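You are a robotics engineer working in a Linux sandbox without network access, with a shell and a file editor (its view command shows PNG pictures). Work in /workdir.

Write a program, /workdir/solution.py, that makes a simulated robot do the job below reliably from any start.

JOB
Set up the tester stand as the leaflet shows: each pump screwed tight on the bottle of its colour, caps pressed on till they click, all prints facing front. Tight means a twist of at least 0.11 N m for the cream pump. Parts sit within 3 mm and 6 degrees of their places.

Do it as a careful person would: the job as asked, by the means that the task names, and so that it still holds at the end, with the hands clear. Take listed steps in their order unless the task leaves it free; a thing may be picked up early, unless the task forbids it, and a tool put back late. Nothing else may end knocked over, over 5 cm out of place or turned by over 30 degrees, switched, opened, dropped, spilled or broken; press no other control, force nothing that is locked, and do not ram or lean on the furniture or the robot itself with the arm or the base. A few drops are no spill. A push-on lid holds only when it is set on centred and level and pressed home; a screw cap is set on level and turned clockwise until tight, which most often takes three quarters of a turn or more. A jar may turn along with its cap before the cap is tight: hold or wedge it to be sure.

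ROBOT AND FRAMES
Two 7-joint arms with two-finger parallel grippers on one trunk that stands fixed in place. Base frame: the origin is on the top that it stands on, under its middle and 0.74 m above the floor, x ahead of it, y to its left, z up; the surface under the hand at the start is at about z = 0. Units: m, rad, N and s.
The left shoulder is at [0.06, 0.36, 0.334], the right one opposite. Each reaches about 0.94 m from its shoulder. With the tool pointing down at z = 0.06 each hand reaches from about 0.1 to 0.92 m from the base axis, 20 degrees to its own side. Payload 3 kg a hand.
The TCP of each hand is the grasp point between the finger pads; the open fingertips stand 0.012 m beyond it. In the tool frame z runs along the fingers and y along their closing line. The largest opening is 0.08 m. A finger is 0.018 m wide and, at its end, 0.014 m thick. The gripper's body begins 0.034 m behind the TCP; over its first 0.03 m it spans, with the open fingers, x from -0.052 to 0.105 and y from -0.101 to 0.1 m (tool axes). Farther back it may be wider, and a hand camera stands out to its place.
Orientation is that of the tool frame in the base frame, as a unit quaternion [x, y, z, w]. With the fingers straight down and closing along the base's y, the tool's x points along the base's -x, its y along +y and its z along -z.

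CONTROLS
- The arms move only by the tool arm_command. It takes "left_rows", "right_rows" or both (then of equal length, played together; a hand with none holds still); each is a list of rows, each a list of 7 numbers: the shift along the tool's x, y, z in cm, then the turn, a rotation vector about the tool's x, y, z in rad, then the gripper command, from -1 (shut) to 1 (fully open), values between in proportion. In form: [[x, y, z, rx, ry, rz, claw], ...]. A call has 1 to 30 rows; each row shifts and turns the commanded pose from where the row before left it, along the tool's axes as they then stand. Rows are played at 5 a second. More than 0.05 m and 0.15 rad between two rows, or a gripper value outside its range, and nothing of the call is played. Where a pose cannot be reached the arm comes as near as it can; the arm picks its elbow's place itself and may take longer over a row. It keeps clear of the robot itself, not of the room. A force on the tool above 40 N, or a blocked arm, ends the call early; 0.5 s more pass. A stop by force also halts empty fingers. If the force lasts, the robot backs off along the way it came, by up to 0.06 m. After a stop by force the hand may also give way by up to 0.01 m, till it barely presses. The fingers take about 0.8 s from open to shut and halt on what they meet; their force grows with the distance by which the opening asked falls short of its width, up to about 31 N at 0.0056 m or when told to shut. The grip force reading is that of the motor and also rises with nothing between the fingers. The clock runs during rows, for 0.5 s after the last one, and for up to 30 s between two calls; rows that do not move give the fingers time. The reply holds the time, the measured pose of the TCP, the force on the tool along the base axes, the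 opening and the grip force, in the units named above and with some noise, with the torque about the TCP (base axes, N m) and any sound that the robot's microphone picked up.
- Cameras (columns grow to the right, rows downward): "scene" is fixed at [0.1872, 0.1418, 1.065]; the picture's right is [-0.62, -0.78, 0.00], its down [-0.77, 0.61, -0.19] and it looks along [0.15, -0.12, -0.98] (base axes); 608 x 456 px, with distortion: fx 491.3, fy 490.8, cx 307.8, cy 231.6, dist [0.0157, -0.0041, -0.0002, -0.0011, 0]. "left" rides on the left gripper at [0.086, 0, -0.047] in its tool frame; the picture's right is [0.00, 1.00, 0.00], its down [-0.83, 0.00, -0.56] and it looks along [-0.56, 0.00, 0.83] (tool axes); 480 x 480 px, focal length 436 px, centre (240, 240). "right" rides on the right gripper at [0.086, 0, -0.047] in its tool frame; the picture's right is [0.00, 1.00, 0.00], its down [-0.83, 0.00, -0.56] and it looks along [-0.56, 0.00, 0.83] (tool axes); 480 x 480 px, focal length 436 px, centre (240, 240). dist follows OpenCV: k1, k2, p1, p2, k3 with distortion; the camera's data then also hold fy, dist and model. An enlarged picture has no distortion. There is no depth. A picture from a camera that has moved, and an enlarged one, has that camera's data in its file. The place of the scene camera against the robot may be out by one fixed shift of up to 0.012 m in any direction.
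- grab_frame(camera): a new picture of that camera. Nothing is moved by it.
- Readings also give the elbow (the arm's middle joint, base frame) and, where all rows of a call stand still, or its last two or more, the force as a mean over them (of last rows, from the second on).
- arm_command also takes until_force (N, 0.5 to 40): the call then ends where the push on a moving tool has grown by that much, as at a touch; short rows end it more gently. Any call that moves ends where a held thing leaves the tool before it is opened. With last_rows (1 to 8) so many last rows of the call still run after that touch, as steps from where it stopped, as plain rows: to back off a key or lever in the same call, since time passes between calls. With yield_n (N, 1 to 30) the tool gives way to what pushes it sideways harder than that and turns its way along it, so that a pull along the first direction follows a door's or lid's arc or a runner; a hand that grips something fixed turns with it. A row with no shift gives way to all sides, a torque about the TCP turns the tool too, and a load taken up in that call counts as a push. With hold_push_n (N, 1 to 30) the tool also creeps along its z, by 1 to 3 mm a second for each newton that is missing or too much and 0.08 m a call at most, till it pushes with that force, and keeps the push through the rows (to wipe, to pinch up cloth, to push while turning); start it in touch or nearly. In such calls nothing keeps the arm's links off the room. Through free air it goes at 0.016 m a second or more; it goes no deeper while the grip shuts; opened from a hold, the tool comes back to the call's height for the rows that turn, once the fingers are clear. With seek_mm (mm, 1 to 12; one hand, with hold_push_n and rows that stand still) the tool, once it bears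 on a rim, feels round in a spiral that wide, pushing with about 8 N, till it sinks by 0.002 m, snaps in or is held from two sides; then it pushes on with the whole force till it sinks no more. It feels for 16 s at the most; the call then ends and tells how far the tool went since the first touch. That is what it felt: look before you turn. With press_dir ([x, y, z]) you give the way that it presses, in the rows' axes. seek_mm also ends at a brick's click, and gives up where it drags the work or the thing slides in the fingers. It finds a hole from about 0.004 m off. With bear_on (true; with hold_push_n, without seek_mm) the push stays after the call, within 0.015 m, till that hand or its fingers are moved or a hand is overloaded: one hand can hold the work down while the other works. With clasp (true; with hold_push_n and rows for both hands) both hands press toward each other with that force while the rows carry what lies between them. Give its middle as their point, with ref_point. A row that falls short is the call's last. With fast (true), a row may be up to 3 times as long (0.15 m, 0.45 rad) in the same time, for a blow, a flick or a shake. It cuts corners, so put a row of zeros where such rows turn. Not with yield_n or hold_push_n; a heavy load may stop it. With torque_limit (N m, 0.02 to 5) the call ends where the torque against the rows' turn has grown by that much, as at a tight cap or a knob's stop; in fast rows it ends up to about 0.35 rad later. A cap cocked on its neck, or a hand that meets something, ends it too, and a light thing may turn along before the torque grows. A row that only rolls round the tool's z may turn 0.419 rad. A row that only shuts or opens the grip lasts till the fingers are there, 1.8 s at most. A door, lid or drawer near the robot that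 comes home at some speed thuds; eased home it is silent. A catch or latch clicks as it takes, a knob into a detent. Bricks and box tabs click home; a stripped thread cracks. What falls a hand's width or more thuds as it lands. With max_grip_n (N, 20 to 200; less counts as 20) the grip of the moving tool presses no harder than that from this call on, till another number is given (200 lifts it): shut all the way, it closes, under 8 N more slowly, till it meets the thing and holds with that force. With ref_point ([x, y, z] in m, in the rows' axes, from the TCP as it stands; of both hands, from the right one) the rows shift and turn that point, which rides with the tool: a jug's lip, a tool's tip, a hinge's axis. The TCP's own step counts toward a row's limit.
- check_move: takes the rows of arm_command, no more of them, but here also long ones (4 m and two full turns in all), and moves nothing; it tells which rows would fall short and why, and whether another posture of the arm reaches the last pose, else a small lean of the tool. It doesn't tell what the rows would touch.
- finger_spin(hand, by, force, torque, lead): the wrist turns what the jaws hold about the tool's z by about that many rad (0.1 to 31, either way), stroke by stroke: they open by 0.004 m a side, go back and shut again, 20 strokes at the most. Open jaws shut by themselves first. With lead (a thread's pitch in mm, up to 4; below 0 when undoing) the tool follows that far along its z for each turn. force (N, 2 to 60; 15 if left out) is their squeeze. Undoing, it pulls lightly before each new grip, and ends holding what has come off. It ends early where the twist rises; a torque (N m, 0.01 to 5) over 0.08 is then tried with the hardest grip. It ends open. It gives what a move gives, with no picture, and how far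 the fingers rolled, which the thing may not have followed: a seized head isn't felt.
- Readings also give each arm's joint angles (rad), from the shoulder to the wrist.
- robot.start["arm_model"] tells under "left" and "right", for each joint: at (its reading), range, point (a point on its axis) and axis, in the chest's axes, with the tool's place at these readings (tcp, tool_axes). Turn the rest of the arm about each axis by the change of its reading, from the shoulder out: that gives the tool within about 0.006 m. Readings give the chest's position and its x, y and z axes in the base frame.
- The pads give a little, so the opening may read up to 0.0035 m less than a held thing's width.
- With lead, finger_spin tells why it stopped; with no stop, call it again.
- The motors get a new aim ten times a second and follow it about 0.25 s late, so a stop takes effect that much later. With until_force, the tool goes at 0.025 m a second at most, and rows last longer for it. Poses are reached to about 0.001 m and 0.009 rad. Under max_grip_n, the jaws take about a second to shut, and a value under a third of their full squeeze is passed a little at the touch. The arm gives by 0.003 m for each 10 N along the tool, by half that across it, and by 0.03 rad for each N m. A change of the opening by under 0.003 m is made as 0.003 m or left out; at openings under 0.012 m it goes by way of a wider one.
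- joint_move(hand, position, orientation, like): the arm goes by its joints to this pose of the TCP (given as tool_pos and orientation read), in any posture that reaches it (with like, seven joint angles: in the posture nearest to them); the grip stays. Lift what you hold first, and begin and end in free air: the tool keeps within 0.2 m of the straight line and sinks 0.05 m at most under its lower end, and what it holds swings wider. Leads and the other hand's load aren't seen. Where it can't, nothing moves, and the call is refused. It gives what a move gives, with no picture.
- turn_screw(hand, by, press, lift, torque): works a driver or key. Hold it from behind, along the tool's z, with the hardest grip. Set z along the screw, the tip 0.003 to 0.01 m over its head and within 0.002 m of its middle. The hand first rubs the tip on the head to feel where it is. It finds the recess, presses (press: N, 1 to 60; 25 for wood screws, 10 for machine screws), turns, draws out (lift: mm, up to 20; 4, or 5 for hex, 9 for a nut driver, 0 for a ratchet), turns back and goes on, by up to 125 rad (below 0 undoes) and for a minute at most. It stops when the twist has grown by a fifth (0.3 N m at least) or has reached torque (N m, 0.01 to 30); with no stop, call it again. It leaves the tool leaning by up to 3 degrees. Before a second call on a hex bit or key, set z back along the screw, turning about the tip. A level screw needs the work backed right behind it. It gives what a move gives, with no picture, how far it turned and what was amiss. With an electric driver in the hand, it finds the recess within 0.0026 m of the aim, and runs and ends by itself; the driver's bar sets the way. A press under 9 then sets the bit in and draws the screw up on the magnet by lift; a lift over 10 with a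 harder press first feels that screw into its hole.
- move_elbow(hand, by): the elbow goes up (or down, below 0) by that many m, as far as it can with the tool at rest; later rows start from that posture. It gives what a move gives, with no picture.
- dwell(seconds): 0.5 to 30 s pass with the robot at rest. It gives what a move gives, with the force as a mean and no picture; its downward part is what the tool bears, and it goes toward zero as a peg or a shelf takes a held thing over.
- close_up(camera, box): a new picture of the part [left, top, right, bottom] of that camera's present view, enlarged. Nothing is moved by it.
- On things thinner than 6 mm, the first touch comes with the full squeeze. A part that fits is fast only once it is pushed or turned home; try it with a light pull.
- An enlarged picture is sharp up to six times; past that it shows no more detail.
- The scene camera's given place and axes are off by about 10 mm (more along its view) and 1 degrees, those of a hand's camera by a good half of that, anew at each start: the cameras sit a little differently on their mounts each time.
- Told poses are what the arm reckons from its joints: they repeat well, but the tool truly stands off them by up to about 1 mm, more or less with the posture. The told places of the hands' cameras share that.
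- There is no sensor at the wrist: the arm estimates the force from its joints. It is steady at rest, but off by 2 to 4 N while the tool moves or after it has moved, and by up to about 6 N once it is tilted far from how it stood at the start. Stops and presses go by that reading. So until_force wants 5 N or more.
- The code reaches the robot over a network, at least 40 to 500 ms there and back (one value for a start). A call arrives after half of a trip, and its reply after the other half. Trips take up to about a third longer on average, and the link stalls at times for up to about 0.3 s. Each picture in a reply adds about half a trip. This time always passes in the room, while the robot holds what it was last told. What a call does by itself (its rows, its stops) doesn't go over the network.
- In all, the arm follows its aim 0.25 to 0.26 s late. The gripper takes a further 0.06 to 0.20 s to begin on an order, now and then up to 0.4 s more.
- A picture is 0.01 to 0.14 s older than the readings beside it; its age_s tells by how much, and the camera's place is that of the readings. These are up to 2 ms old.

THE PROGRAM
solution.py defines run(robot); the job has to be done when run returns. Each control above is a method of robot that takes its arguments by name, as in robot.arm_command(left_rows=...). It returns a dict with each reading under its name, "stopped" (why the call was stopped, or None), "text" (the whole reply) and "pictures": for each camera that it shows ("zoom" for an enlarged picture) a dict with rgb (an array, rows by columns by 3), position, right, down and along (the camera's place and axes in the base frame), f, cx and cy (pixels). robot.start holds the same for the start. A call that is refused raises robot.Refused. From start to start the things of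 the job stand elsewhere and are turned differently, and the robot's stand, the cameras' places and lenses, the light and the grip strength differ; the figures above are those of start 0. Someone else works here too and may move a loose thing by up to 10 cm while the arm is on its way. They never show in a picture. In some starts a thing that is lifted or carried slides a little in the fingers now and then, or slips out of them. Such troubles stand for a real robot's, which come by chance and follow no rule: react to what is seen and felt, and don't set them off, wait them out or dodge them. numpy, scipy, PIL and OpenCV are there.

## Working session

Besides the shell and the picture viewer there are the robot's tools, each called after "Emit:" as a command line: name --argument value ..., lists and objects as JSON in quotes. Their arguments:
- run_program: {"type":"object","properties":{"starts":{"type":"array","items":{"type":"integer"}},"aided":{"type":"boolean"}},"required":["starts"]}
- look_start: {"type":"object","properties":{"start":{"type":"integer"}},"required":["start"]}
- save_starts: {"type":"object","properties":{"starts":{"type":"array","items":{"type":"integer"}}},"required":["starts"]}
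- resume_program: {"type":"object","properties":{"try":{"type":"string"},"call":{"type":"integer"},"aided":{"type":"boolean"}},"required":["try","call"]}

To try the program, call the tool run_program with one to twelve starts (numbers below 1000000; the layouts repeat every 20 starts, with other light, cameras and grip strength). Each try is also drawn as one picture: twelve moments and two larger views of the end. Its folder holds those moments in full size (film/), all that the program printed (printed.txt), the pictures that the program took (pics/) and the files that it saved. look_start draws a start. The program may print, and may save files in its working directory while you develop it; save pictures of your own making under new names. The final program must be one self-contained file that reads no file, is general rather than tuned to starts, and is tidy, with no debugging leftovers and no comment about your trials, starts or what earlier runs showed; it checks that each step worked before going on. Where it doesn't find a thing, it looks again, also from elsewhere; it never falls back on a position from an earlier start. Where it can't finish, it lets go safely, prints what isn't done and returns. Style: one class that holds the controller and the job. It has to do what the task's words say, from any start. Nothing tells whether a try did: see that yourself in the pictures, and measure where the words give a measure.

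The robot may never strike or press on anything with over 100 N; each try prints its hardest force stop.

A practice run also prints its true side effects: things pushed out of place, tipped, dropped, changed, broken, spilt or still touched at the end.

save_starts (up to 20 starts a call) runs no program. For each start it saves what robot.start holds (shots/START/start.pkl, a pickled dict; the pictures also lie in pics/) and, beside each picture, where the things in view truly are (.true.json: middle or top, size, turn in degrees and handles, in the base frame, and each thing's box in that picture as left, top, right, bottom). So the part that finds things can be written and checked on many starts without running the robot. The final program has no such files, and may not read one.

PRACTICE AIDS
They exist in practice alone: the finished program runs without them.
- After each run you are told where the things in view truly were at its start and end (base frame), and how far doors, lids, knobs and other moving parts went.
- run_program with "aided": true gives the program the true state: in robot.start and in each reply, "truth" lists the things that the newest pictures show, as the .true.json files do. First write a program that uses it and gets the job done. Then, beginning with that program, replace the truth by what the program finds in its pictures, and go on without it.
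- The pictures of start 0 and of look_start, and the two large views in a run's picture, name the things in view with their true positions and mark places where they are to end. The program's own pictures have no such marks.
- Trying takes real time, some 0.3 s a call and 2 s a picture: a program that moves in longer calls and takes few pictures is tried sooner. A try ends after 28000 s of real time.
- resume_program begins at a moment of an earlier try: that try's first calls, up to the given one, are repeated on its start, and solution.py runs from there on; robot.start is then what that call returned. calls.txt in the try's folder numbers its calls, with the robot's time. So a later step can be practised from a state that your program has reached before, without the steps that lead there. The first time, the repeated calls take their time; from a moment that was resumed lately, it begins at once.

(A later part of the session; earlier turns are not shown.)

```bash
cd /workdir; cat src/10_head.py src/20_robot.py
```

```text
"""Sets up the hand-cream tester stand in the order of its leaflet.

Every part is found in the hand cameras by fitting a model of its shape, and is
measured again in the fingers before it is set in. Poses are 4 x 4 matrices in
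the base frame. A part's own frame has its origin under its middle, z up and
its print toward -y; the stand's frame has y toward the wall.
"""
from contextlib import contextmanager, suppress
from functools import cache, partial
from itertools import product
from types import SimpleNamespace as Record

import cv2
import numpy as np
from scipy.ndimage import gaussian_filter1d
from scipy.spatial.distance import cdist
from scipy.spatial.transform import Rotation

HANDS = ("left", "right")
COLOURS = ("green", "pink", "orange")  # from the left, as the leaflet shows them
MM = 0.001
DEGREE = np.pi / 180
X, Y, UP = np.eye(3)


def frame(place=(0, 0, 0), turn=(0, 0, 0)):
    """A pose from a place and a rotation vector."""
    pose = np.eye(4)
    pose[:3, :3] = Rotation.from_rotvec(turn).as_matrix()
    pose[:3, 3] = place
    return pose


def shift(x=0.0, y=0.0, z=0.0):
    return frame((x, y, z))


def spin(x=0.0, y=0.0, z=0.0):
    return frame(turn=(x, y, z))


def inverse(pose):
    return np.linalg.inv(pose)


def apply(pose, points):
    return points @ np.swapaxes(pose[..., :3, :3], -1, -2) + pose[..., None, :3, 3]


def turn_of(pose):
    return Rotation.from_matrix(pose[..., :3, :3]).as_rotvec()


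def yaw_of(pose):
    return np.arctan2(pose[1, 0], pose[0, 0])


def tilt_of(pose):
    return np.arccos(np.clip(pose[2, 2], -1, 1))


def upright(pose):
    return pose[2, 2] > 0.8


def length(vectors):
    return np.linalg.norm(vectors, axis=-1)


def unit(vectors):
    return vectors / (length(vectors)[..., None] + 1e-12)


def ramp(value, low, high):
    return np.clip((value - low) / (high - low), 0, 1)


def grid(xs, ys, zs, radius=0.0):
    """Balls (x, y, z, radius) on a grid; mm in, m out."""
    return np.array([(*point, radius) for point in product(xs, ys, zs)], float) * MM


def box(half_x, half_y, low, high, x=0.0, y=0.0):
    """The two far corners of a box; mm in, m out."""
    return np.array([(x - half_x, y - half_y, low), (x + half_x, y + half_y, high)]) * MM


def rounded(corners, radius):
    """Points whose hull is the box with its edges rounded by radius (mm)."""
    ways = unit(np.array([w for w in product((0, 0.5, 1), repeat=3) if max(w) == 1]))
    middle, half = corners.mean(0), (corners[1] - corners[0]) / 2 - radius * MM
    return np.concatenate([middle + np.array(sign) * (half + ways * radius * MM)
                           for sign in product((-1, 1), repeat=3)])


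def circle(radius, z, count=32):
    angle = np.linspace(0, 2 * np.pi, count, endpoint=False)
    return np.stack([radius * np.cos(angle), radius * np.sin(angle), np.full(count, z)], 1) * MM


def drum(radius, low, high, bevel=0.0):
    """Points whose hull is an upright cylinder with a bevelled top (mm)."""
    return np.concatenate([circle(radius, low), circle(radius, high - bevel),
                           circle(radius - bevel, high)])


def rim(corners):
    """The top edge of a box, as a loop of points."""
    (x0, y0, _), (x1, y1, z) = corners
    return np.array([(x0, y0, z), (x1, y0, z), (x1, y1, z), (x0, y1, z)])


def strokes(loop, facing, step=5, closed=True):
    """Rows of (point, direction, facing) along a line of points; step in mm."""
    rows = []
    for start, end in zip(loop, np.roll(loop, -1, 0) if closed else loop[1:]):
        count = max(1, int(length(end - start) / (step * MM)))
        parts = (np.arange(count) + 1) / (count + 1)
        rows += [(start + (end - start) * part, unit(end - start), facing) for part in parts]
    return np.array(rows)


def shape(hulls, boxes, lines=(), rests=(UP,), turns=1, shades=(), patches=None, twins=()):
    """A part's model: convex pieces for its outline, boxes for clearance and hiding, lines that
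    show on it, the sides it can have up, how many yaws to try, boxes for what stands on it, the
    pieces that show its colour, if not all do, and the axes of half turns that leave it alike."""
    points = np.concatenate(patches or hulls or boxes)
    extent, centre = np.ptp(points, axis=0), np.mean(boxes[0], 0)
    return Record(hulls=hulls, boxes=np.array(boxes), rests=rests, turns=turns,
                  shades=np.reshape(shades, (-1, 2, 3)), patches=patches or hulls,
                  round=turns == 1 and bool(hulls),
                  lines=np.concatenate(lines) if lines else np.zeros((0, 3, 3)),
                  corners=np.array([corner for part in boxes for corner in product(*part.T)]),
                  twins=[np.eye(4)] + [frame(centre, np.pi * axis) @ shift(*-centre) for axis in twins],
                  middle=points.min(0) + extent / 2, size=length(extent), area=np.prod(np.sort(extent)[1:]))


def resting(model, up):
    """The pose in which a part has one side up, with its middle over the table's origin."""
    pose = frame(turn=Rotation.align_vectors([UP], [up])[0].as_rotvec())
    x, y, _ = apply(pose, model.middle[None])[0]
    return shift(-x, -y, -apply(pose, model.corners)[:, 2].min()) @ pose


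def stand_shape():
    wells = [(x, 0, 24.5, 18.5, 27.6, 21.6, 36) for x in (-85, 0, 85)]
    wells += [(0, -54, 62, 12, 64.6, 14.6, 20), (0, 60, 102, 3.8, 106.6, 8.4, 34)]
    plate = box(135, 75, 0, 12)
    hulls, boxes, lines = [rounded(plate, 2)], [plate, box(158, 12, 0, 8)], []
    for x, y, in_x, in_y, out_x, out_y, top in wells:
        outer = box(out_x, out_y, 12, top, x, y)
        hulls.append(rounded(outer, 0))
        lines += [strokes(rim(outer), UP), strokes(rim(box(in_x, in_y, 12, top, x, y)), UP)]
        for side in (-1, 1):
            boxes.append(box((out_x - in_x) / 2, out_y, 0, top, x + side * (out_x + in_x) / 2, y))
            boxes.append(box(out_x, (out_y - in_y) / 2, 0, top, x, y + side * (out_y + in_y) / 2))
    return shape(hulls, boxes, lines, turns=9)


def about(axis, angles):
    """Rotation matrices about one axis."""
    angles, cross = np.asarray(angles, float)[..., None, None], np.cross(np.eye(3), axis)
    return np.eye(3) + np.sin(angles) * cross + (1 - np.cos(angles)) * (cross @ cross)


def turned(rotations, vectors):
    return np.einsum("...ij,...j->...i", rotations, vectors)


def undone(rotations):
    return np.swapaxes(rotations, -1, -2)


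def angle_about(axis, source, target):
    """The turn about an axis that takes source toward target."""
    return np.arctan2(np.cross(source, target) @ axis,
                      (source * target).sum(-1) - (source @ axis) * (target @ axis))


def two_angles(outer, inner, source, target, sign):
    """The turns about two square axes that take source to target, and whether they exist."""
    first, second = target @ outer, source @ inner
    rest = (source * source).sum(-1) - first ** 2 - second ** 2
    between = (first[..., None] * outer + second[..., None] * inner
               + (sign * np.sqrt(np.maximum(rest, 0)))[..., None] * np.cross(outer, inner))
    return angle_about(outer, between, target), angle_about(inner, source, between), rest >= 0


def pointing(yaw, pitch=0.0):
    """The tool pointing down, its camera toward yaw + 180 degrees; a pitch above 0
    swings the fingers away from the camera's side."""
    return spin(z=yaw) @ spin(y=np.pi - pitch)


def tip_depth(lean):
    """How far a fingertip's lowest edge lies under the TCP when the hand leans."""
    return 0.012 * np.cos(lean) + 0.009 * np.sin(lean)


ROOM = [box(303, 115, 119, 142, y=318),  # the leaflet's shelf, two walls and a shelving unit
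        box(1500, 50, 0, 1500, y=470), box(50, 1500, 0, 1500, x=-1130), box(200, 800, 0, 1500, -940, -1330)]
RACK = [box(90, 35, 0, 8), box(84, 22, 66, 74), box(4, 22, 8, 66, -80), box(4, 22, 8, 66, 80)]
REST = [box(110, 30, 0, 8), box(106.6, 8.4, 8, 32)]
PUMP = [drum(14, 0, 16, 0.5), drum(10, 16, 24, 1), drum(7.4, 24, 40, 1.3)]
SHAPES = {
    "stand": stand_shape(),
    "room": shape([], ROOM),
    "leaflet": shape([], [box(258, 6, 0, 315)]),
    "rest": shape([rounded(part, 0.5) for part in REST], REST, turns=9, shades=[box(100, 2, 32, 188)]),
    "rack": shape([rounded(part, 1) for part in RACK], RACK, turns=9, shades=[box(69, 14, 74, 114)]),
    "bottle": shape([rounded(box(21.9, 15.9, -0.3, 82.2), 5.2), np.vstack([drum(9.8, 82, 92), circle(9, 95)])],
                    [box(22, 16, 0, 82), box(10, 10, 82, 95)],
                    [strokes(circle(7.5, 95, 24), UP)], (UP, Y, X), 7, twins=[UP]),
    "pump": shape(PUMP + [drum(1.9, -60.5, 0), np.vstack([drum(4, -10, 0), circle(1.9, -16)])],
                  [box(14, 14, 0, 16), box(10, 10, 16, 24), box(7.5, 7.5, 24, 40), box(2, 2, -60, 0)],
                  rests=(X, unit(X - 0.29 * UP)), patches=PUMP),
    "cap": shape([drum(13.5, 0, 29, 1.3)], [box(13.5, 13.5, 0, 29)], rests=(UP, X), twins=[Y],
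                 patches=[np.vstack([drum(13.5, 0, 5), drum(13.5, 24, 29, 1.3)])]),
    "block": shape([rounded(box(60, 10, 0, 26), 1)], [box(60, 10, 0, 26)], rests=(UP, Y, X), turns=11,
                   twins=[UP, Y, X]),
    "card": shape([rounded(box(100, 2, 0, 180), 0)], [box(100, 2, 0, 180)], rests=(), turns=2, twins=[UP]),
}
HOLDERS = {"pump": ("rack", [shift(x, 0, 0.074) for x in (-0.055, 0, 0.055)]),
           "card": ("rest", [shift(z=0.008)])}
# What tells a part from its twins: points on its print or its opening, and the way they face.
MARKS = {"bottle": (grid(range(-14, 15, 4), [-16], range(34, 70, 4))[:, :3], -Y),
         "cap": (np.vstack([circle(11.8, 0), circle(6, 0)]), -UP),
         "block": (grid(range(-46, 47), [-10], (7, 8.5, 10, 14, 15.5, 17))[:, :3], -Y),
         "card": (grid(range(-90, 91, 10), [-2], range(124, 176, 10))[:, :3], -Y)}
LOOSE = (0.03, 0.03, 1e-6, 1e-6, 1e-6, 0.5)  # how far a fit may shift and turn a standing thing
ASKEW = (0.01, 0.01, 0.008, 0.15, 0.15, 0.15)
NEAR = (0.005, 0.005, 1e-6, 1e-6, 1e-6, 0.1)
LEVEL = (0.002, 0.002, 1e-6, 1e-6, 1e-6, 1e-6)
LEANING = (0.001, 0.0003, 1e-6, 0.02, 1e-6, 0.002)
EDGE_ERROR = 0.0003  # how far glints may move all edges of a thing in or out
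MOUNT_ERROR, ARM_ERROR = np.repeat([0.007, 0.007], 3), np.repeat([0.0005, 0.001], 3)

# The hand without its fingers, as balls in the tool frame.
HAND = np.concatenate([
    grid((-9, 9), range(-95, 96, 10), [-43], 9), grid((-9, 9), range(-92, 93, 13), [-60], 12),
    grid([0], range(-80, 81, 20), [-88], 25), grid([-38], (-5, 5), (-57, -70), 16),
    grid([60], [0], [-85], 20), grid([0], [0], (-135, -175), 50),
    grid([0], (-78, 72), [-135], 28), grid([92], [0], [-64], 32)])
POLE = np.concatenate([
    grid((-90, -55, -20, 15, 47), [0], [105], 37), grid([0], [0], (20, 55), 57),
    np.linspace((-0.008, 0, 0.1, 0.04), (-0.19, 0, 1.0, 0.04), 18)])
LEVERS = np.array([0.6, 0.6, 0.4, 0.5, 0.25, 0.3, 0.15])  # how far each joint moves the arm, m per rad
CAMERA_PLACE, CAMERA_PITCH = np.array([0.086, 0, -0.047]), 34 * DEGREE
OPEN, ROUND_COLLAR = 0.08, 0.044  # openings of the fingers


def handling(grips, pitches, clear, hover, spare, rests_at=0, ahead=0):
    """How a kind of part is handled (mm, degrees): its grips as (x, height, yaw), how the hand
    may lean, how far it must be lifted, the height over its seat at which it is last measured,
    how far each finger opens there, how far over its seat it first comes to rest, and how far
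    beyond the TCP leaning fingers cross its axis."""
    return Record(grips=grips, pitches=pitches, clear=clear * MM, hover=hover * MM, spare=spare * MM,
                  rests_at=rests_at * MM, ahead=ahead * MM)


HANDLING = {
    "bottle": handling([(0, 72, yaw) for yaw in (0, 90, 180, 270)], (0, 15, 30, 45, 60), 55, 30, 5),
    "pump": handling([(0, 14.5, 0)], (0, 15, 20, 25, 35, 45), 90, 80, 7, 8, 9),
    "cap": handling([(0, 20, 0)], (0, 15, 22, 30, 45, 53), 50, 30, 8, 1.8),
    "block": handling([(x, 26, yaw) for x in (-42.5, 42.5, 0) for yaw in (0, 180)], (0, 15, 30, 45), 75, 14, 3),
    "card": handling([(x, 170, yaw) for x in (0, -30, 30, -55, 55, -80, 80) for yaw in (0, 180)],
                     (0, 15), 55, 30, 1.7),
}
HIGH, TALLEST = 0.135, 0.19  # heights that clear all on the table but the card, and the card too
IN_HAND = (0.004, 0.001, 0.004, 0.004, 0.08, 0.004)  # how a held part may slide, in the tool's axes
# The finished bottles leave the hand no room over the price slot, so the block goes in
# leaning on its front edge and tips back when it is let go.
BLOCK_LEAN = shift(y=-0.0082) @ spin(x=20 * DEGREE) @ shift(y=0.01)
PITCH_OF_THREAD, TWIST, STROKE = 3.0, 0.18, 2.3  # mm, N m, rad
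TRIES = 8


class Setback(Exception):
    """A step did not work out; it may be tried again."""


class NoWay(Setback):
    """No plan was found; nothing has moved."""


class TesterStandJob:
    """The controller of both arms and the job."""

    def __init__(self, robot):
        self.robot = robot
        self.readings = robot.start
        self.arms = {hand: self.model_arm(hand) for hand in HANDS}
        self.fixtures = np.vstack([POLE] + [np.column_stack([arm.centres, arm.radii + 0.022])[arm.links == 0]
                                            for arm in self.arms.values()])
        self.mount = {camera: np.eye(4) for camera in (*HANDS, "scene")}
        self.table_colour = {}
        self.random = np.random.default_rng(1)
        self.things = {}
        for kind, colour in (("stand", "slate"), ("room", None), ("leaflet", None), ("rest", "wood"),
                             ("rack", "wood"), ("card", "teal"), ("block", "yellow")):
            self.add_thing(kind, kind, colour)
        for colour in COLOURS:
            self.add_thing(f"{colour} bottle", "bottle", colour)
            self.add_thing(f"{colour} pump", "pump", colour)
        for number in (1, 2, 3):
            self.add_thing(f"cap {number}", "cap", "white")
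        self.stand = self.things["stand"]
        self.active, self.clicked = None, False
        self.floor = TALLEST  # the arms keep above it while it is not known where things stand

    def add_thing(self, name, kind, colour):
        self.things[name] = Record(name=name, kind=kind, colour=colour, shape=SHAPES[kind],
                                   pose=None, last_seen=None, seat=None, stage=0, votes=None)

    # The arms' geometry

    def model_arm(self, hand):
        """An arm's joints at the start, and balls round its links with 15 mm to spare."""
        start = self.robot.start
        model = start["arm_model"][hand]
        chest = shift(*start["chest position"])
        points, axes = apply(chest, np.array(model["point"])), unit(np.array(model["axis"]))
        tool = chest @ frame(model["tcp"], turn_of(np.array(model["tool_axes"]).T))
        shoulder, _, upper, elbow, wrist, _, flange = points
        back, up = unit(axes[4] * (axes[4] @ (elbow - wrist))), -tool[:3, 2]
        bulge = unit(np.cross(up, flange - wrist)) * -np.sign(shoulder[1])
        balls = [(0, shoulder * [1, 1, z], 0.072) for z in (0.25, 0.45, 0.68)]
< truncated lines 328-446 >
...(arm)
        centres, radii = self.arm_balls(arm, postures, carried)
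        links = np.append(arm.links, np.full(len(carried), 7))
        moving, outer, inner = links >= 2, links >= 5, links <= 2
        moved = centres[:, moving]
        gaps = self.room_gaps(moved, radii[moving], skip, self.floor).min(1)
        fixed, sizes = self.arm_balls(other, self.posture(other) if partner is None else partner,
                                      self.carried_by(other))
        boom = np.linspace(POLE[-1, :3], self.robot.start["pictures"]["scene"]["position"], 6)
        fixed = np.vstack([fixed, POLE[:, :3], boom])
        sizes = np.concatenate([sizes + 0.007, POLE[:, 3], np.full(len(boom), 0.08)])
        points = moved.reshape(-1, 3)
        near = (np.maximum(points.min(0) - fixed, fixed - points.max(0)).max(1) - sizes) < 0.13
        apart = (cdist(points, fixed[near]) - sizes[near]).min(1, initial=1)
        gaps = np.minimum(gaps, (apart.reshape(len(postures), -1) - radii[moving]).min(1))
        for first, second, spare in ((outer, inner, 0.01), (links == 7, (links == 4) | (links == 3), 0.0)):
            apart = length(centres[:, first, None] - centres[:, None, second])
            gaps = np.minimum(gaps, (apart - radii[first, None] - radii[second]).min((1, 2)) + spare)
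        return gaps

    # Readings and plain moves

    def call(self, control, **arguments):
        """Calls the robot, and keeps track of what the hands hold."""
        reply = getattr(self.robot, control)(**arguments)
        if "left_tool_pos" in reply:
            self.readings = reply
        self.clicked |= "snap" in (reply.get("heard") or "")
        for arm in self.arms.values():
            if arm.load:
                thing = arm.load
                thing.pose = self.tool(arm) @ inverse(arm.grasp)
                if "left the tool" in (reply.get("stopped") or "") or self.width(arm) < 0.9 * arm.held_width - 0.002:
                    arm.load = None
                    self.lose(thing)
                    raise Setback(f"the {thing.name} slipped out of the fingers")
        return reply

    def lose(self, thing):
        """Forgets a thing's pose, but not where to look for it."""
        if thing.pose is not None:
            thing.last_seen = self.middle(thing) * [1, 1, 0]
        thing.pose, thing.stage = None, 0

    def tool(self, arm):
        return frame(self.readings[f"{arm.hand}_tool_pos"],
                     Rotation.from_quat(self.readings[f"{arm.hand}_orientation"]).as_rotvec())

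    def posture(self, arm):
        return np.array(self.readings[f"{arm.hand}_joint angles"])

    def width(self, arm):
        return self.readings[f"{arm.hand}_gripper_width"]

    def play(self, arm, steps, **options):
        """Plays rows of a shift (m) and a turn, in the tool's axes."""
        claw = float(np.clip(2 * arm.opening / OPEN - 1, -1, 1))
        rows = [[*map(float, np.multiply(step, [100] * 3 + [1] * 3)), claw] for step in steps]
        for first in range(0, len(rows), 30):
            reply = self.call("arm_command", **{f"{arm.hand}_rows": rows[first:first + 30]}, **options)
            if reply["stopped"]:
                break
        return reply

    def steps_to(self, arm, pose, stride):
        start = self.tool(arm)
        way, turn = pose[:3, 3] - start[:3, 3], turn_of(inverse(start) @ pose)
        count = int(max(length(way) / stride, length(turn) / 0.12)) + 1
        return [np.append(way @ (start @ spin(*turn * index / count))[:3, :3], turn) / count
                for index in range(count)]

    def glide(self, arm, pose, stride=0.02, touch=None):
        """Moves the tool in a straight line; with touch, till it meets that force.
        Tells whether it was stopped."""
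        options = {"until_force": touch} if touch else {}
        return bool(self.play(arm, self.steps_to(arm, pose, stride) + [np.zeros(6)], **options)["stopped"])

    def settle(self, arm, pose, point=np.zeros(3)):
        """Moves to a pose close by, till a point of the tool frame is right where it belongs."""
        for tries in range(4):
            miss = length(apply(pose, point[None]) - apply(self.tool(arm), point[None]))[0]
            if miss < (0.0006 if tries < 3 else 0.003):
                return
            self.glide(arm, pose)
        arm.shunned.append(self.posture(arm))
        raise Setback(f"the {arm.hand} arm falls {miss / MM:.0f} mm short of its aim")

    def set_fingers(self, arm, opening):
        arm.opening = opening
        self.play(arm, [np.zeros(6)])

    def rise(self, arm, height):
        self.glide(arm, shift(z=height) @ self.tool(arm))

    # Planning

    def strain(self, arm, postures):
        """How awkward postures are: near their limits, twisted, leaning far back, far from the
        present one, or like one that led to trouble."""
        room = np.minimum(postures - arm.limits[:, 0], arm.limits[:, 1] - postures)
        return (1.5 * np.exp(-room / 0.15).sum(-1) + 0.25 * postures[:, 2] ** 2 + 0.15 * postures[:, 4] ** 2
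                + 5 * np.maximum(-1.15 - postures[:, 1], 0) + 0.15 * abs(postures - self.posture(arm)) @ [1, 1, 1, 1, 1, 1, 0.4]
                + sum(4 * np.exp(-length(postures - other) ** 2) for other in arm.shunned))

    def best_posture(self, arm, poses, carried, skip=(), partner=None, extra=None):
        """The least awkward posture at the first pose from which the arm follows the others
        clear of everything, as (cost, posture). extra adds to the cost of postures."""
        tracks = []
        for pose in poses:
            postures = self.postures_for(arm, pose)
            if not len(postures):
                return None
            if tracks:
                apart = cdist(tracks[-1], postures)
                keep = apart.min(1) < 0.65
                tracks = [track[keep] for track in tracks]
                postures = postures[apart.argmin(1)[keep]]
            tracks.append(postures)
        costs = np.mean([self.strain(arm, track) for track in tracks], 0) + (extra(tracks[0]) if extra else 0)
        costs += 4 * np.maximum(length(np.diff(tracks, axis=0)) - 0.2, 0).sum(0)
        order = np.argsort(costs)
        for batch in (order[:16:2], order[16::4][:24]):
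            if not len(batch):
                break
            gaps = self.clearance(arm, tracks[0][batch], carried, skip, partner)
            fits = gaps > 0.008
            total = costs[batch] + 30 * np.maximum(0.03 - gaps, 0)
            for track in tracks[1:]:
                gaps = self.clearance(arm, track[batch], self.hand_balls(OPEN)[-5:-1], skip, partner)
                fits &= gaps > 0.002
                total += 30 * np.maximum(0.02 - gaps, 0)
            if fits.any():
                best = np.where(fits, total, np.inf).argmin()
                return total[best], tracks[0][batch[best]]
        return None

    def passable(self, arm, ends, margin):
        """A test for postures on a route: they keep a margin, which tapers to what the route's
        ends have, and hold a bottle about as upright as those do."""
        carried = self.carried_by(arm)
        margins = self.clearance(arm, ends, carried)

        def lean(postures):
            bottle = arm.load and arm.load.kind == "bottle"
            return (self.tool_at(arm, postures) @ inverse(arm.grasp))[:, 2, 2] if bottle else np.ones(len(postures))

        def test(postures):
            need = np.minimum(margin, (margins + 3 * margin * abs(postures[:, None] - ends) @ LEVERS).min(1))
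            return (self.clearance(arm, postures, carried) > need - 0.003) & (lean(postures) > lean(ends).min() - 0.25)

        return test

    @staticmethod
    def advance(arm, start, goal, passable):
        """The posture up to which a move by the joints gets on its way to the goal."""
        line = np.linspace(start, goal, int(abs(goal - start) @ LEVERS / 0.03) + 3)
        for first in range(1, len(line), 12):
            blocked = np.flatnonzero(~passable(line[first:first + 12]))
            if len(blocked):
                goal = line[max(0, first + blocked[0] - 3)]
                break
        legs = np.array([(start, goal), (goal, start)])
        return start if any(length(legs - leg).max(1).min() < 0.4 for leg in arm.refused) else goal

    def waypoints(self, arm, start, goal, scatter):
        """Postures to steer for between two others: likely ones, then scattered ones. These do
        not lean far back, as the robot would then pick another place for the elbow."""
        found = arm.visited[-12:]
        for end in (start, goal):
            pose = self.tool_at(arm, end)
            inward = unit((arm.base - pose[:3, 3]) * [1, 1, 0])
            for up, back in ((0.07, 0), (0.16, 0), (0.1, 0.12), (0.1, -0.12), (0.28, 0)):
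                postures = self.postures_for(arm, shift(*up * UP + back * inward) @ pose)
                if len(postures):
                    found.append(postures[length(postures - end).argmin()])
        for blend in np.linspace(start, goal, 5):
            for shoulder, elbow in ((-0.3, 2.2), (-0.7, 2.4), (-1.2, 2.3), (0.0, 1.7)):
                found.append([blend[0] + blend[2], shoulder, 0, elbow, 0, np.pi - elbow - shoulder, blend[6]])
        found = np.array(sorted(found, key=lambda posture: length(posture - start) + length(posture - goal)))
        strays = found[self.random.integers(len(found), size=scatter)] + self.random.normal(0, 0.6, (scatter, 7))
        strays[:, 1] = np.clip(strays[:, 1], -0.85, 1.1)
        return np.clip(np.vstack([goal, found, strays]), arm.limits[:, 0] + 0.12, arm.limits[:, 1] - 0.12)

    def way_out(self, arm, end, passable):
        """Branches of short moves that lead from a route's end toward more room."""
        branches = [[end]]
        for _ in range(6):
            tip = branches[-1][-1]
            near = np.clip(tip + self.random.normal(0, 0.04 / LEVERS, (40, 7)), *(arm.limits + [0.12, -0.12]).T)
            gaps = self.clearance(arm, np.vstack([tip, near]), self.carried_by(arm))
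            best = near[gaps[1:].argmax()]
            if gaps[0] < min(0.04, gaps.max()) and self.advance(arm, tip, best, passable) is best:
                branches.append(branches[-1] + [best])
            if gaps[0] > 0.04:
                break
        return branches

    def route(self, arm, goal):
        """Postures that lead to the goal clear of everything. Two trees of moves grow from its
        ends till they meet; then the corners are cut."""
        start = self.posture(arm)
        for margin, scatter in ((0.025, 80), (0.014, 200), (0.008, 500)):
            passable = self.passable(arm, np.array([start, goal]), margin)
            if self.advance(arm, start, goal, passable) is goal:
                return [goal]
            trees = [self.way_out(arm, end, passable) for end in (start, goal)]
            for count, target in enumerate(self.waypoints(arm, start, goal, scatter)):
                branches = {}
                for side in (count % 2, 1 - count % 2):
                    nearest = min(trees[side], key=lambda branch: abs(branch[-1] - target) @ LEVERS)
                    aim, target = target, self.advance(arm, nearest[-1], target, passable)
                    branches[side] = nearest + [target]
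                    if length(target - nearest[-1]) > 0.1:
                        trees[side].append(branches[side])
                if target is aim:
                    path, found = branches[0][:-1] + branches[1][::-1], []
                    while len(path) > 1:
                        path = path[next((index for index in range(len(path) - 1, 1, -1)
                                          if self.advance(arm, path[0], path[index], passable) is path[index]), 1):]
                        found.append(path[0])
                    return found
        arm.shunned.append(goal)
        raise NoWay(f"the {arm.hand} arm finds no clear way")

    def swing(self, arm, goal, depth=0):
        """One leg of a route, in pieces that stay near a straight line; tells whether the robot
        took it as asked. With a load, a piece that it refuses may still pass in halves."""
        start = self.posture(arm)
        poses = self.tool_at(arm, np.linspace(start, goal, 9))
        places = poses[:, :3, 3]
        if depth > 2 or (length(places - np.linspace(places[0], places[-1], 9)).max() < 0.15
                         and places[:, 2].min() > min(places[[0, -1], 2]) - 0.035):
            try:
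                reply = self.call("joint_move", hand=arm.hand, position=places[-1].tolist(),
                                  orientation=Rotation.from_matrix(poses[-1, :3, :3]).as_quat().tolist(),
                                  like=goal.tolist())
                if reply["stopped"]:
                    arm.refused.append(np.array([start, goal]))
                    raise Setback(f"the {arm.hand} arm was stopped on its way: {reply['stopped']}")
                asked, reached = self.arm_balls(arm, np.array([goal, self.posture(arm)]), HAND)[0]
                return length(asked - reached).max() < 0.05
            except self.robot.Refused:
                if depth > 2 or not arm.load:
                    return False
        return self.swing(arm, (start + goal) / 2, depth + 1) and self.swing(arm, goal, depth + 1)

    def travel(self, arm, goal):
        """Brings an arm to a posture, by another route where a leg is refused."""
        for _ in range(4):
            for posture in self.route(arm, goal) if abs(goal - self.posture(arm)).max() > 0.02 else ():
                arm.above = None
                arm.visited.append(self.posture(arm))
                if not self.swing(arm, posture):
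                    arm.refused.append(np.array([self.posture(arm), posture]))
                    break
            else:
                arm.above = self.tool(arm)
                return
        arm.shunned.append(goal)
        raise NoWay(f"the {arm.hand} arm's moves are refused")

    def parking(self, arm):
        """A posture out of the other arm's way: swung out to its own side, or else folded."""
        if arm.park is None:
            postures = np.array([(swing, shoulder, 0, elbow, 0, np.pi - elbow - shoulder, 0)
                                 for swing, shoulder, elbow in ((-1.6, -0.55, 2.4), (0, -1.15, 2.35),
                                                                (0.3, -1.15, 2.35), (-1.6, -1.15, 2.35))])
            gaps = self.clearance(arm, postures, self.hand_balls(OPEN), partner=postures[0])
            arm.park = postures[np.minimum(gaps, 0.045).argmax()]
        return arm.park

    def take_turn(self, arm, posture):
        """Gets the other arm out of the way and brings this one to a posture."""
        other, self.active = self.other(arm), arm
        if not other.load and abs(self.parking(other) - self.posture(other)).max() > 0.15:
            self.travel(other, self.parking(other))
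        self.travel(arm, posture)
```

```bash
cd /workdir; cat src/50_steps.py; sed -n 391,400p runs/024_start1001/moves.txt; sed -n 386,390p runs/024_start1001/moves.txt | cut -c100-400; sed -n 478,492p runs/024_start1001/calls.txt | cut -c1-250
```

```text
    # The steps of the leaflet

    @staticmethod
    def first_rest(thing):
        """Where a part comes to rest in its seat, before it is screwed or pressed home."""
        return thing.seat @ shift(z=HANDLING[thing.kind].rests_at)

    @staticmethod
    def in_place(thing, pose):
        if thing.seat is None or pose is None:
            return False
        off = inverse(thing.seat) @ pose
        return (length(off[:2, 3]) < 0.004 and -0.003 < off[2, 3] < HANDLING[thing.kind].rests_at + 0.003
                and tilt_of(off) < 1.8 * DEGREE and (thing.shape.round or abs(yaw_of(off)) < 5 * DEGREE))

    def check_seat(self, thing, views, seat):
        """Sees that a part that was let go stands upright where it should."""
        thing.pose = seat
        if thing.kind == "card":
            seen = self.refit(self.stand, views) @ inverse(self.stand.pose)
            pose = self.refined(thing, views, seen @ seat)
        else:
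            seen, pose = np.eye(4), self.refit(thing, views, (0.002, 0.002, 1e-6, 1e-6, 1e-6, 0.03))
        thing.pose = inverse(seen) @ pose
        coloured = thing.kind == "pump" or self.credit(thing, views, pose) > 0.3  # a pump has its bottle's colour
        if self.snugness(thing, views, pose, EDGE_ERROR) < 0.62 or not coloured:
            self.lose(thing)
        if not self.in_place(thing, thing.pose):
            thing.stage = 0
            raise Setback(f"the {thing.name} does not sit in its place")
        thing.pose = seat

    def install(self, thing, base, entry=np.eye(4)):
        """Brings a part to its seat on a base, which it enters in the pose entry."""
        arm = next((arm for arm in self.arms.values() if arm.load is thing), None)
        if not arm:
            self.inspect(thing)
            if self.in_place(thing, thing.pose):
                return
            arm = self.fetch(thing, partial(self.way_in, thing, thing.seat @ entry, base))
        views = self.let_go(arm, self.set_in(arm, thing.seat @ entry, base))
        self.check_seat(thing, views, self.first_rest(thing))

    def plan_press(self, cap):
        """The arm, the tool's pose and the way that put the shut fingers' lowest edge on a cap."""
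        for lean in (0, 15, 30, 45):
            plans = []
            for arm, pitch in product(self.arms.values(), {lean, -lean}):
                touch = (shift(z=cap.shape.boxes[0, 1, 2]) @ pointing(0, pitch * DEGREE)
                         @ shift(-0.007 * np.sign(pitch), 0, -tip_depth(0)))
                way = self.access(arm, cap, cap.pose, touch, -self.grip_width(cap, touch) / 2)
                if way:
                    plans.append((way.cost + 1.5 * (arm is not self.active), arm, cap.pose @ way.turn @ touch, way))
            if plans:
                return min(plans, key=lambda plan: plan[0])[1:]
        raise NoWay("no hand can press the cap")

    def press_home(self, cap):
        """Presses a cap down with shut fingers, a little at a time, till it clicks."""
        if not self.clicked:
            arm, touch, way = self.plan_press(cap)
            self.take_turn(arm, way.posture)
            self.set_fingers(arm, 0.0)
            self.glide(arm, shift(z=0.015) @ touch)
            self.settle(arm, shift(z=0.015) @ touch)
            self.glide(arm, shift(z=0.002) @ touch, 0.005, touch=8)
            for _ in range(22):
                if self.clicked or self.readings[f"{arm.hand}_contact_force"][2] > 35:
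                    break
                self.play(arm, [np.append(-0.001 * touch[2, :3], np.zeros(3))])
            self.glide(arm, shift(z=way.top) @ touch)
        if not self.clicked:
            self.lose(cap)
            raise Setback("a cap did not click")
        cap.pose = cap.seat

    def plan_strokes(self, pump):
        """The arm, its posture over a pump, and the arc through which the hand can turn there."""
        grip, step = pump.seat @ shift(z=HANDLING["pump"].grips[0][1] * MM), 10 * DEGREE
        bottle, hand = self.things[f"{pump.colour} bottle"], self.hand_balls(ROUND_COLLAR)
        poses = np.array([shift(*grip[:3, 3]) @ pointing(-index * step) for index in range(36)])
        heights = np.array([shift(z=z) for z in (0, 0.03, 0.06)])
        gaps = np.array([min(self.hand_gaps(heights @ pose, hand, [pump, bottle])) for pose in poses])
        plans = []
        for arm, first in product(self.arms.values(), range(0, 36, 2)):
            free = np.cumprod(np.roll(gaps, -first) > 0.004).sum()
            arc, sense = min(STROKE, (free - 2) * step), -np.sign(arm.base[1])

            def lack(postures):
                end = postures[:, 6] + sense * arc
                return 20 * np.maximum(np.maximum(arm.limits[6, 0] - end, end - arm.limits[6, 1]) + 0.45, 0)

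            line = [shift(z=z) @ poses[first] for z in (0.08, 0.04, 0)]
            found = arc > 0.3 and self.best_posture(arm, line, hand, [], self.parking(self.other(arm)), lack)
            if found:
                plans.append((found[0] + 8 / arc + 0.6 * (arm is not self.active), arm, found[1], line[-1], arc))
        if not plans:
            raise NoWay(f"no hand can turn the {pump.name}")
        return min(plans, key=lambda plan: plan[0])[1:]

    def tighten(self, pump):
        """Screws a pump down stroke by stroke, till the twist rises."""
        arm, posture, lowest, arc = self.plan_strokes(pump)
        self.take_turn(arm, posture)
        self.set_fingers(arm, ROUND_COLLAR)
        lowest[:2, 3] = self.refit(pump, [self.snapshot(arm.hand)])[:2, 3]
        above, lead = pump.pose[2, 3] - pump.seat[2, 3], PITCH_OF_THREAD * MM / (2 * np.pi)
        if self.glide(arm, shift(z=above) @ lowest, 0.005, touch=7):
            self.lose(pump)
            raise Setback(f"the fingers met something on their way to the {pump.name}")
        for _ in range(int(24 / arc)):
            self.settle(arm, shift(z=max(above, arc * lead)) @ lowest)
            reply = self.call("finger_spin", hand=arm.hand, by=arc, force=20, torque=TWIST, lead=PITCH_OF_THREAD)
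            above = max(above - reply["fingers rolled"] * lead, 0)
            pump.pose = pump.seat @ shift(z=above)
            tight = "torque" in (reply["stopped"] or "")
            self.set_fingers(arm, ROUND_COLLAR)
            if tight:
                break
            back = turn_of(inverse(self.tool(arm)) @ lowest)[2]
            self.play(arm, [np.array([0, 0, 0, 0, 0, back / 7])] * 7)
        self.check_seat(pump, self.let_go(arm, Record(opening=ROUND_COLLAR, top=0.08, rise=UP)), pump.seat)
        if not tight:
            raise Setback(f"the {pump.name} does not come tight")

    def prepare(self, stand):
        """Finds the stand, calibrates the hands' cameras on it and surveys the table."""
        self.find_stand()
        arms = sorted(self.arms.values(), key=lambda arm: -length(arm.base - stand.pose[:3, 3]))
        self.survey([view for arm in arms for view in self.calibrate(arm)])
        self.floor = 0.0

    def free_block(self, stand):
        """Moves the price block now if the filled stand would leave no way to fetch it."""
        block = self.things["block"]
        onward = partial(self.way_in, block, block.seat @ BLOCK_LEAN, stand)
        later = {name: thing.seat for name, thing in self.things.items() if thing.kind in ("bottle", "pump", "cap")}
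        for _ in range(4):
            self.inspect(block)
            with self.imagining(later):
                if self.certainty(block) > 0.2 and upright(block.pose) and self.plan(block, onward):
                    return
            try:
                self.relocate(block, onward, later)
            except NoWay:
                return

    def review(self):
        """Looks at the finished stand from the front; names the parts that do not look right."""
        views = self.look_at(self.stand.pose[:3, 3] + 0.08 * UP, 0.4, leans=(55, 45), thing=self.stand,
                             headings=yaw_of(self.stand.pose) + np.array((90, 70, 110, 50, 130)) * DEGREE)
        return [f"the {thing.name} as the leaflet shows it" for thing in self.things.values() for view in views
                if thing.kind in MARKS and (self.snugness(thing, views, thing.seat, MM) < 0.4
                                            or self.mark_shows(thing, view, thing.seat) < -0.35)]

    def steps(self):
        """The leaflet's steps: what each achieves, for which thing, the stage that the thing
        has then reached, and how."""
        things = self.things

        def step(aim, name, stage, action, *details):
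            return Record(aim=aim, thing=things[name], stage=stage, tries=0,
                          action=partial(action, things[name], *details))

        steps = [step("a survey of the table", "stand", 1, self.prepare),
                 step("a clear way to the price block", "stand", 2, self.free_block)]
        steps += [step(f"the {colour} bottle in its socket", f"{colour} bottle", 1, self.install, self.stand)
                  for colour in COLOURS]
        for colour in COLOURS:
            pump = f"{colour} pump"
            steps += [step(f"the {pump} on its bottle", pump, 1, self.install, things[f"{colour} bottle"]),
                      step(f"the {pump} screwed tight", pump, 2, self.tighten)]
        for number, colour in enumerate(COLOURS, 1):
            steps += [step(f"a cap on the {colour} pump", f"cap {number}", 1, self.install, things[f"{colour} pump"]),
                      step(f"the {colour} pump's cap pressed home", f"cap {number}", 2, self.press_home)]
        return steps + [step("the price block in its slot", "block", 1, self.install, self.stand, BLOCK_LEAN),
                        step("the card in its slot", "card", 1, self.install, self.stand)]

    # Keeping going

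    def back_out(self):
        """Takes each hand back up the way it came; an empty one opens a little first."""
        for arm in self.arms.values():
            if arm.above is not None and length((arm.above - self.tool(arm))[:3, 3]) > 0.01:
                if not arm.load:
                    self.set_fingers(arm, max(arm.opening, self.width(arm) + 0.008))
                self.glide(arm, arm.above, 0.012)

    def put_back(self, keep=None):
        """Returns what the hands hold to where it was taken, but for the thing to keep."""
        for arm in self.arms.values():
            if arm.load and arm.load is not keep:
                self.set_down(arm, arm.origin)

    def attempt(self, step):
        """Tries a step once. A part that has failed to go in is taken afresh every other time."""
        step.tries += 1
        try:
            self.put_back(step.thing if step.tries % 2 == 0 else None)
            step.action()
            step.thing.stage = step.stage
        except (Setback, self.robot.Refused) as setback:
            print(f"Setback: {setback}.")
            with suppress(Setback, self.robot.Refused):
                self.back_out()

    def withdraw(self):
        """Frees the hands and takes them away from the work."""
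        with suppress(Setback, self.robot.Refused):
            self.put_back()
        for arm in self.arms.values():
            with suppress(Setback, self.robot.Refused):
                if arm.load:
                    self.glide(arm, shift(z=-self.tool(arm)[2, 3]) @ self.tool(arm), 0.005, touch=6)
                    self.let_go(arm, Record(opening=self.width(arm) + 0.016, top=HIGH, rise=UP))
                if self.stand.stage:
                    self.travel(arm, self.parking(arm))

    def work(self):
        """Does the job, and tells what is left undone."""
        steps = self.steps()
        while (undone := [step for step in steps if step.thing.stage < step.stage]) and undone[0].tries < TRIES:
            self.attempt(undone[0])
        faults = [step.aim for step in undone]
        with suppress(Setback, self.robot.Refused):
            faults = faults or self.review()
        self.withdraw()
        return faults
486 1071s p95 r arm_c glide<let_go<install<attempt<attempt<work<run [0.36, -0.2, 0.2133] F [-1.7, 0.4, 0.7] w 0.0432  
488 1074s p96 r joint swing<travel<take_turn<look_at<search<inspect [0.3455, -0.2284, 0.2945] F [2.0, -0.5, 0.4] w 0.0432  
490 1079s p97 r joint swing<travel<take_turn<look_at<search<inspect [0.5157, -0.2007, 0.2532] F [-2.0, -0.1, 0.5] w 0.0432  
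492 1082s p98 r joint swing<travel<take_turn<look_at<search<inspect [0.516, -0.201, 0.3243] F [0.1, 0.5, 1.2] w 0.0432  
493 1084s p98 r joint swing<travel<take_turn<look_at<search<inspect [0.47, -0.3848, 0.2048] F [0.0, -0.7, 1.0] w 0.0432  
495 1091s p99 r joint swing<travel<take_turn<look_at<inspect<instal [0.1574, -0.1834, 0.1369] F [0.8, -0.6, 0.9] w 0.0432  
497 1106s p100 r joint swing<swing<travel<take_turn<take<take<fetch< [0.376, -0.426, 0.2644] F [1.6, -1.2, 0.5] w 0.0432  
498 1108s p100 r joint swing<swing<travel<take_turn<take<take<fetch< [0.0485, -0.745, 0.4133] F [0.2, -1.3, 0.6] w 0.0432  
499 1113s p100 l joint swing<travel<take_turn<take<take<fetch<instal [0.2555, 0.2962, 0.1475] F [2.0, -5.0, -0.7] w 0.0432  
500 1116s p100 l joint swing<travel<take_turn<take<take<fetch<instal [0.5042, 0.3662, 0.3833] F [2.0, -2.8, 1.7] w 0.0432  
9, -1.3, 1.4] w 0.0263  
-0.2, -0.4] w 0.0263 stopped in row 17 (right hand): the force on the tool changed by as much as was asked; the snap
, 0.2, 0.1] w 0.0432  
, 0.2, 0.1] w 0.0432  
2.1, 0.2] w 0.0432  
478 1059.3 s arm_command
479 1060.4 s arm_command
480 1061.5 s arm_command
481 1065.5 s arm_command
482 1066.8 s arm_command
483 1068.0 s arm_command
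484 1069.5 s arm_command
485 1069.7 s grab_frame
486 1071.3 s arm_command
487 1071.5 s grab_frame
488 1074.0 s joint_move
489 1074.2 s grab_frame
490 1078.9 s joint_move
491 1079.1 s grab_frame
492 1081.8 s joint_move
```

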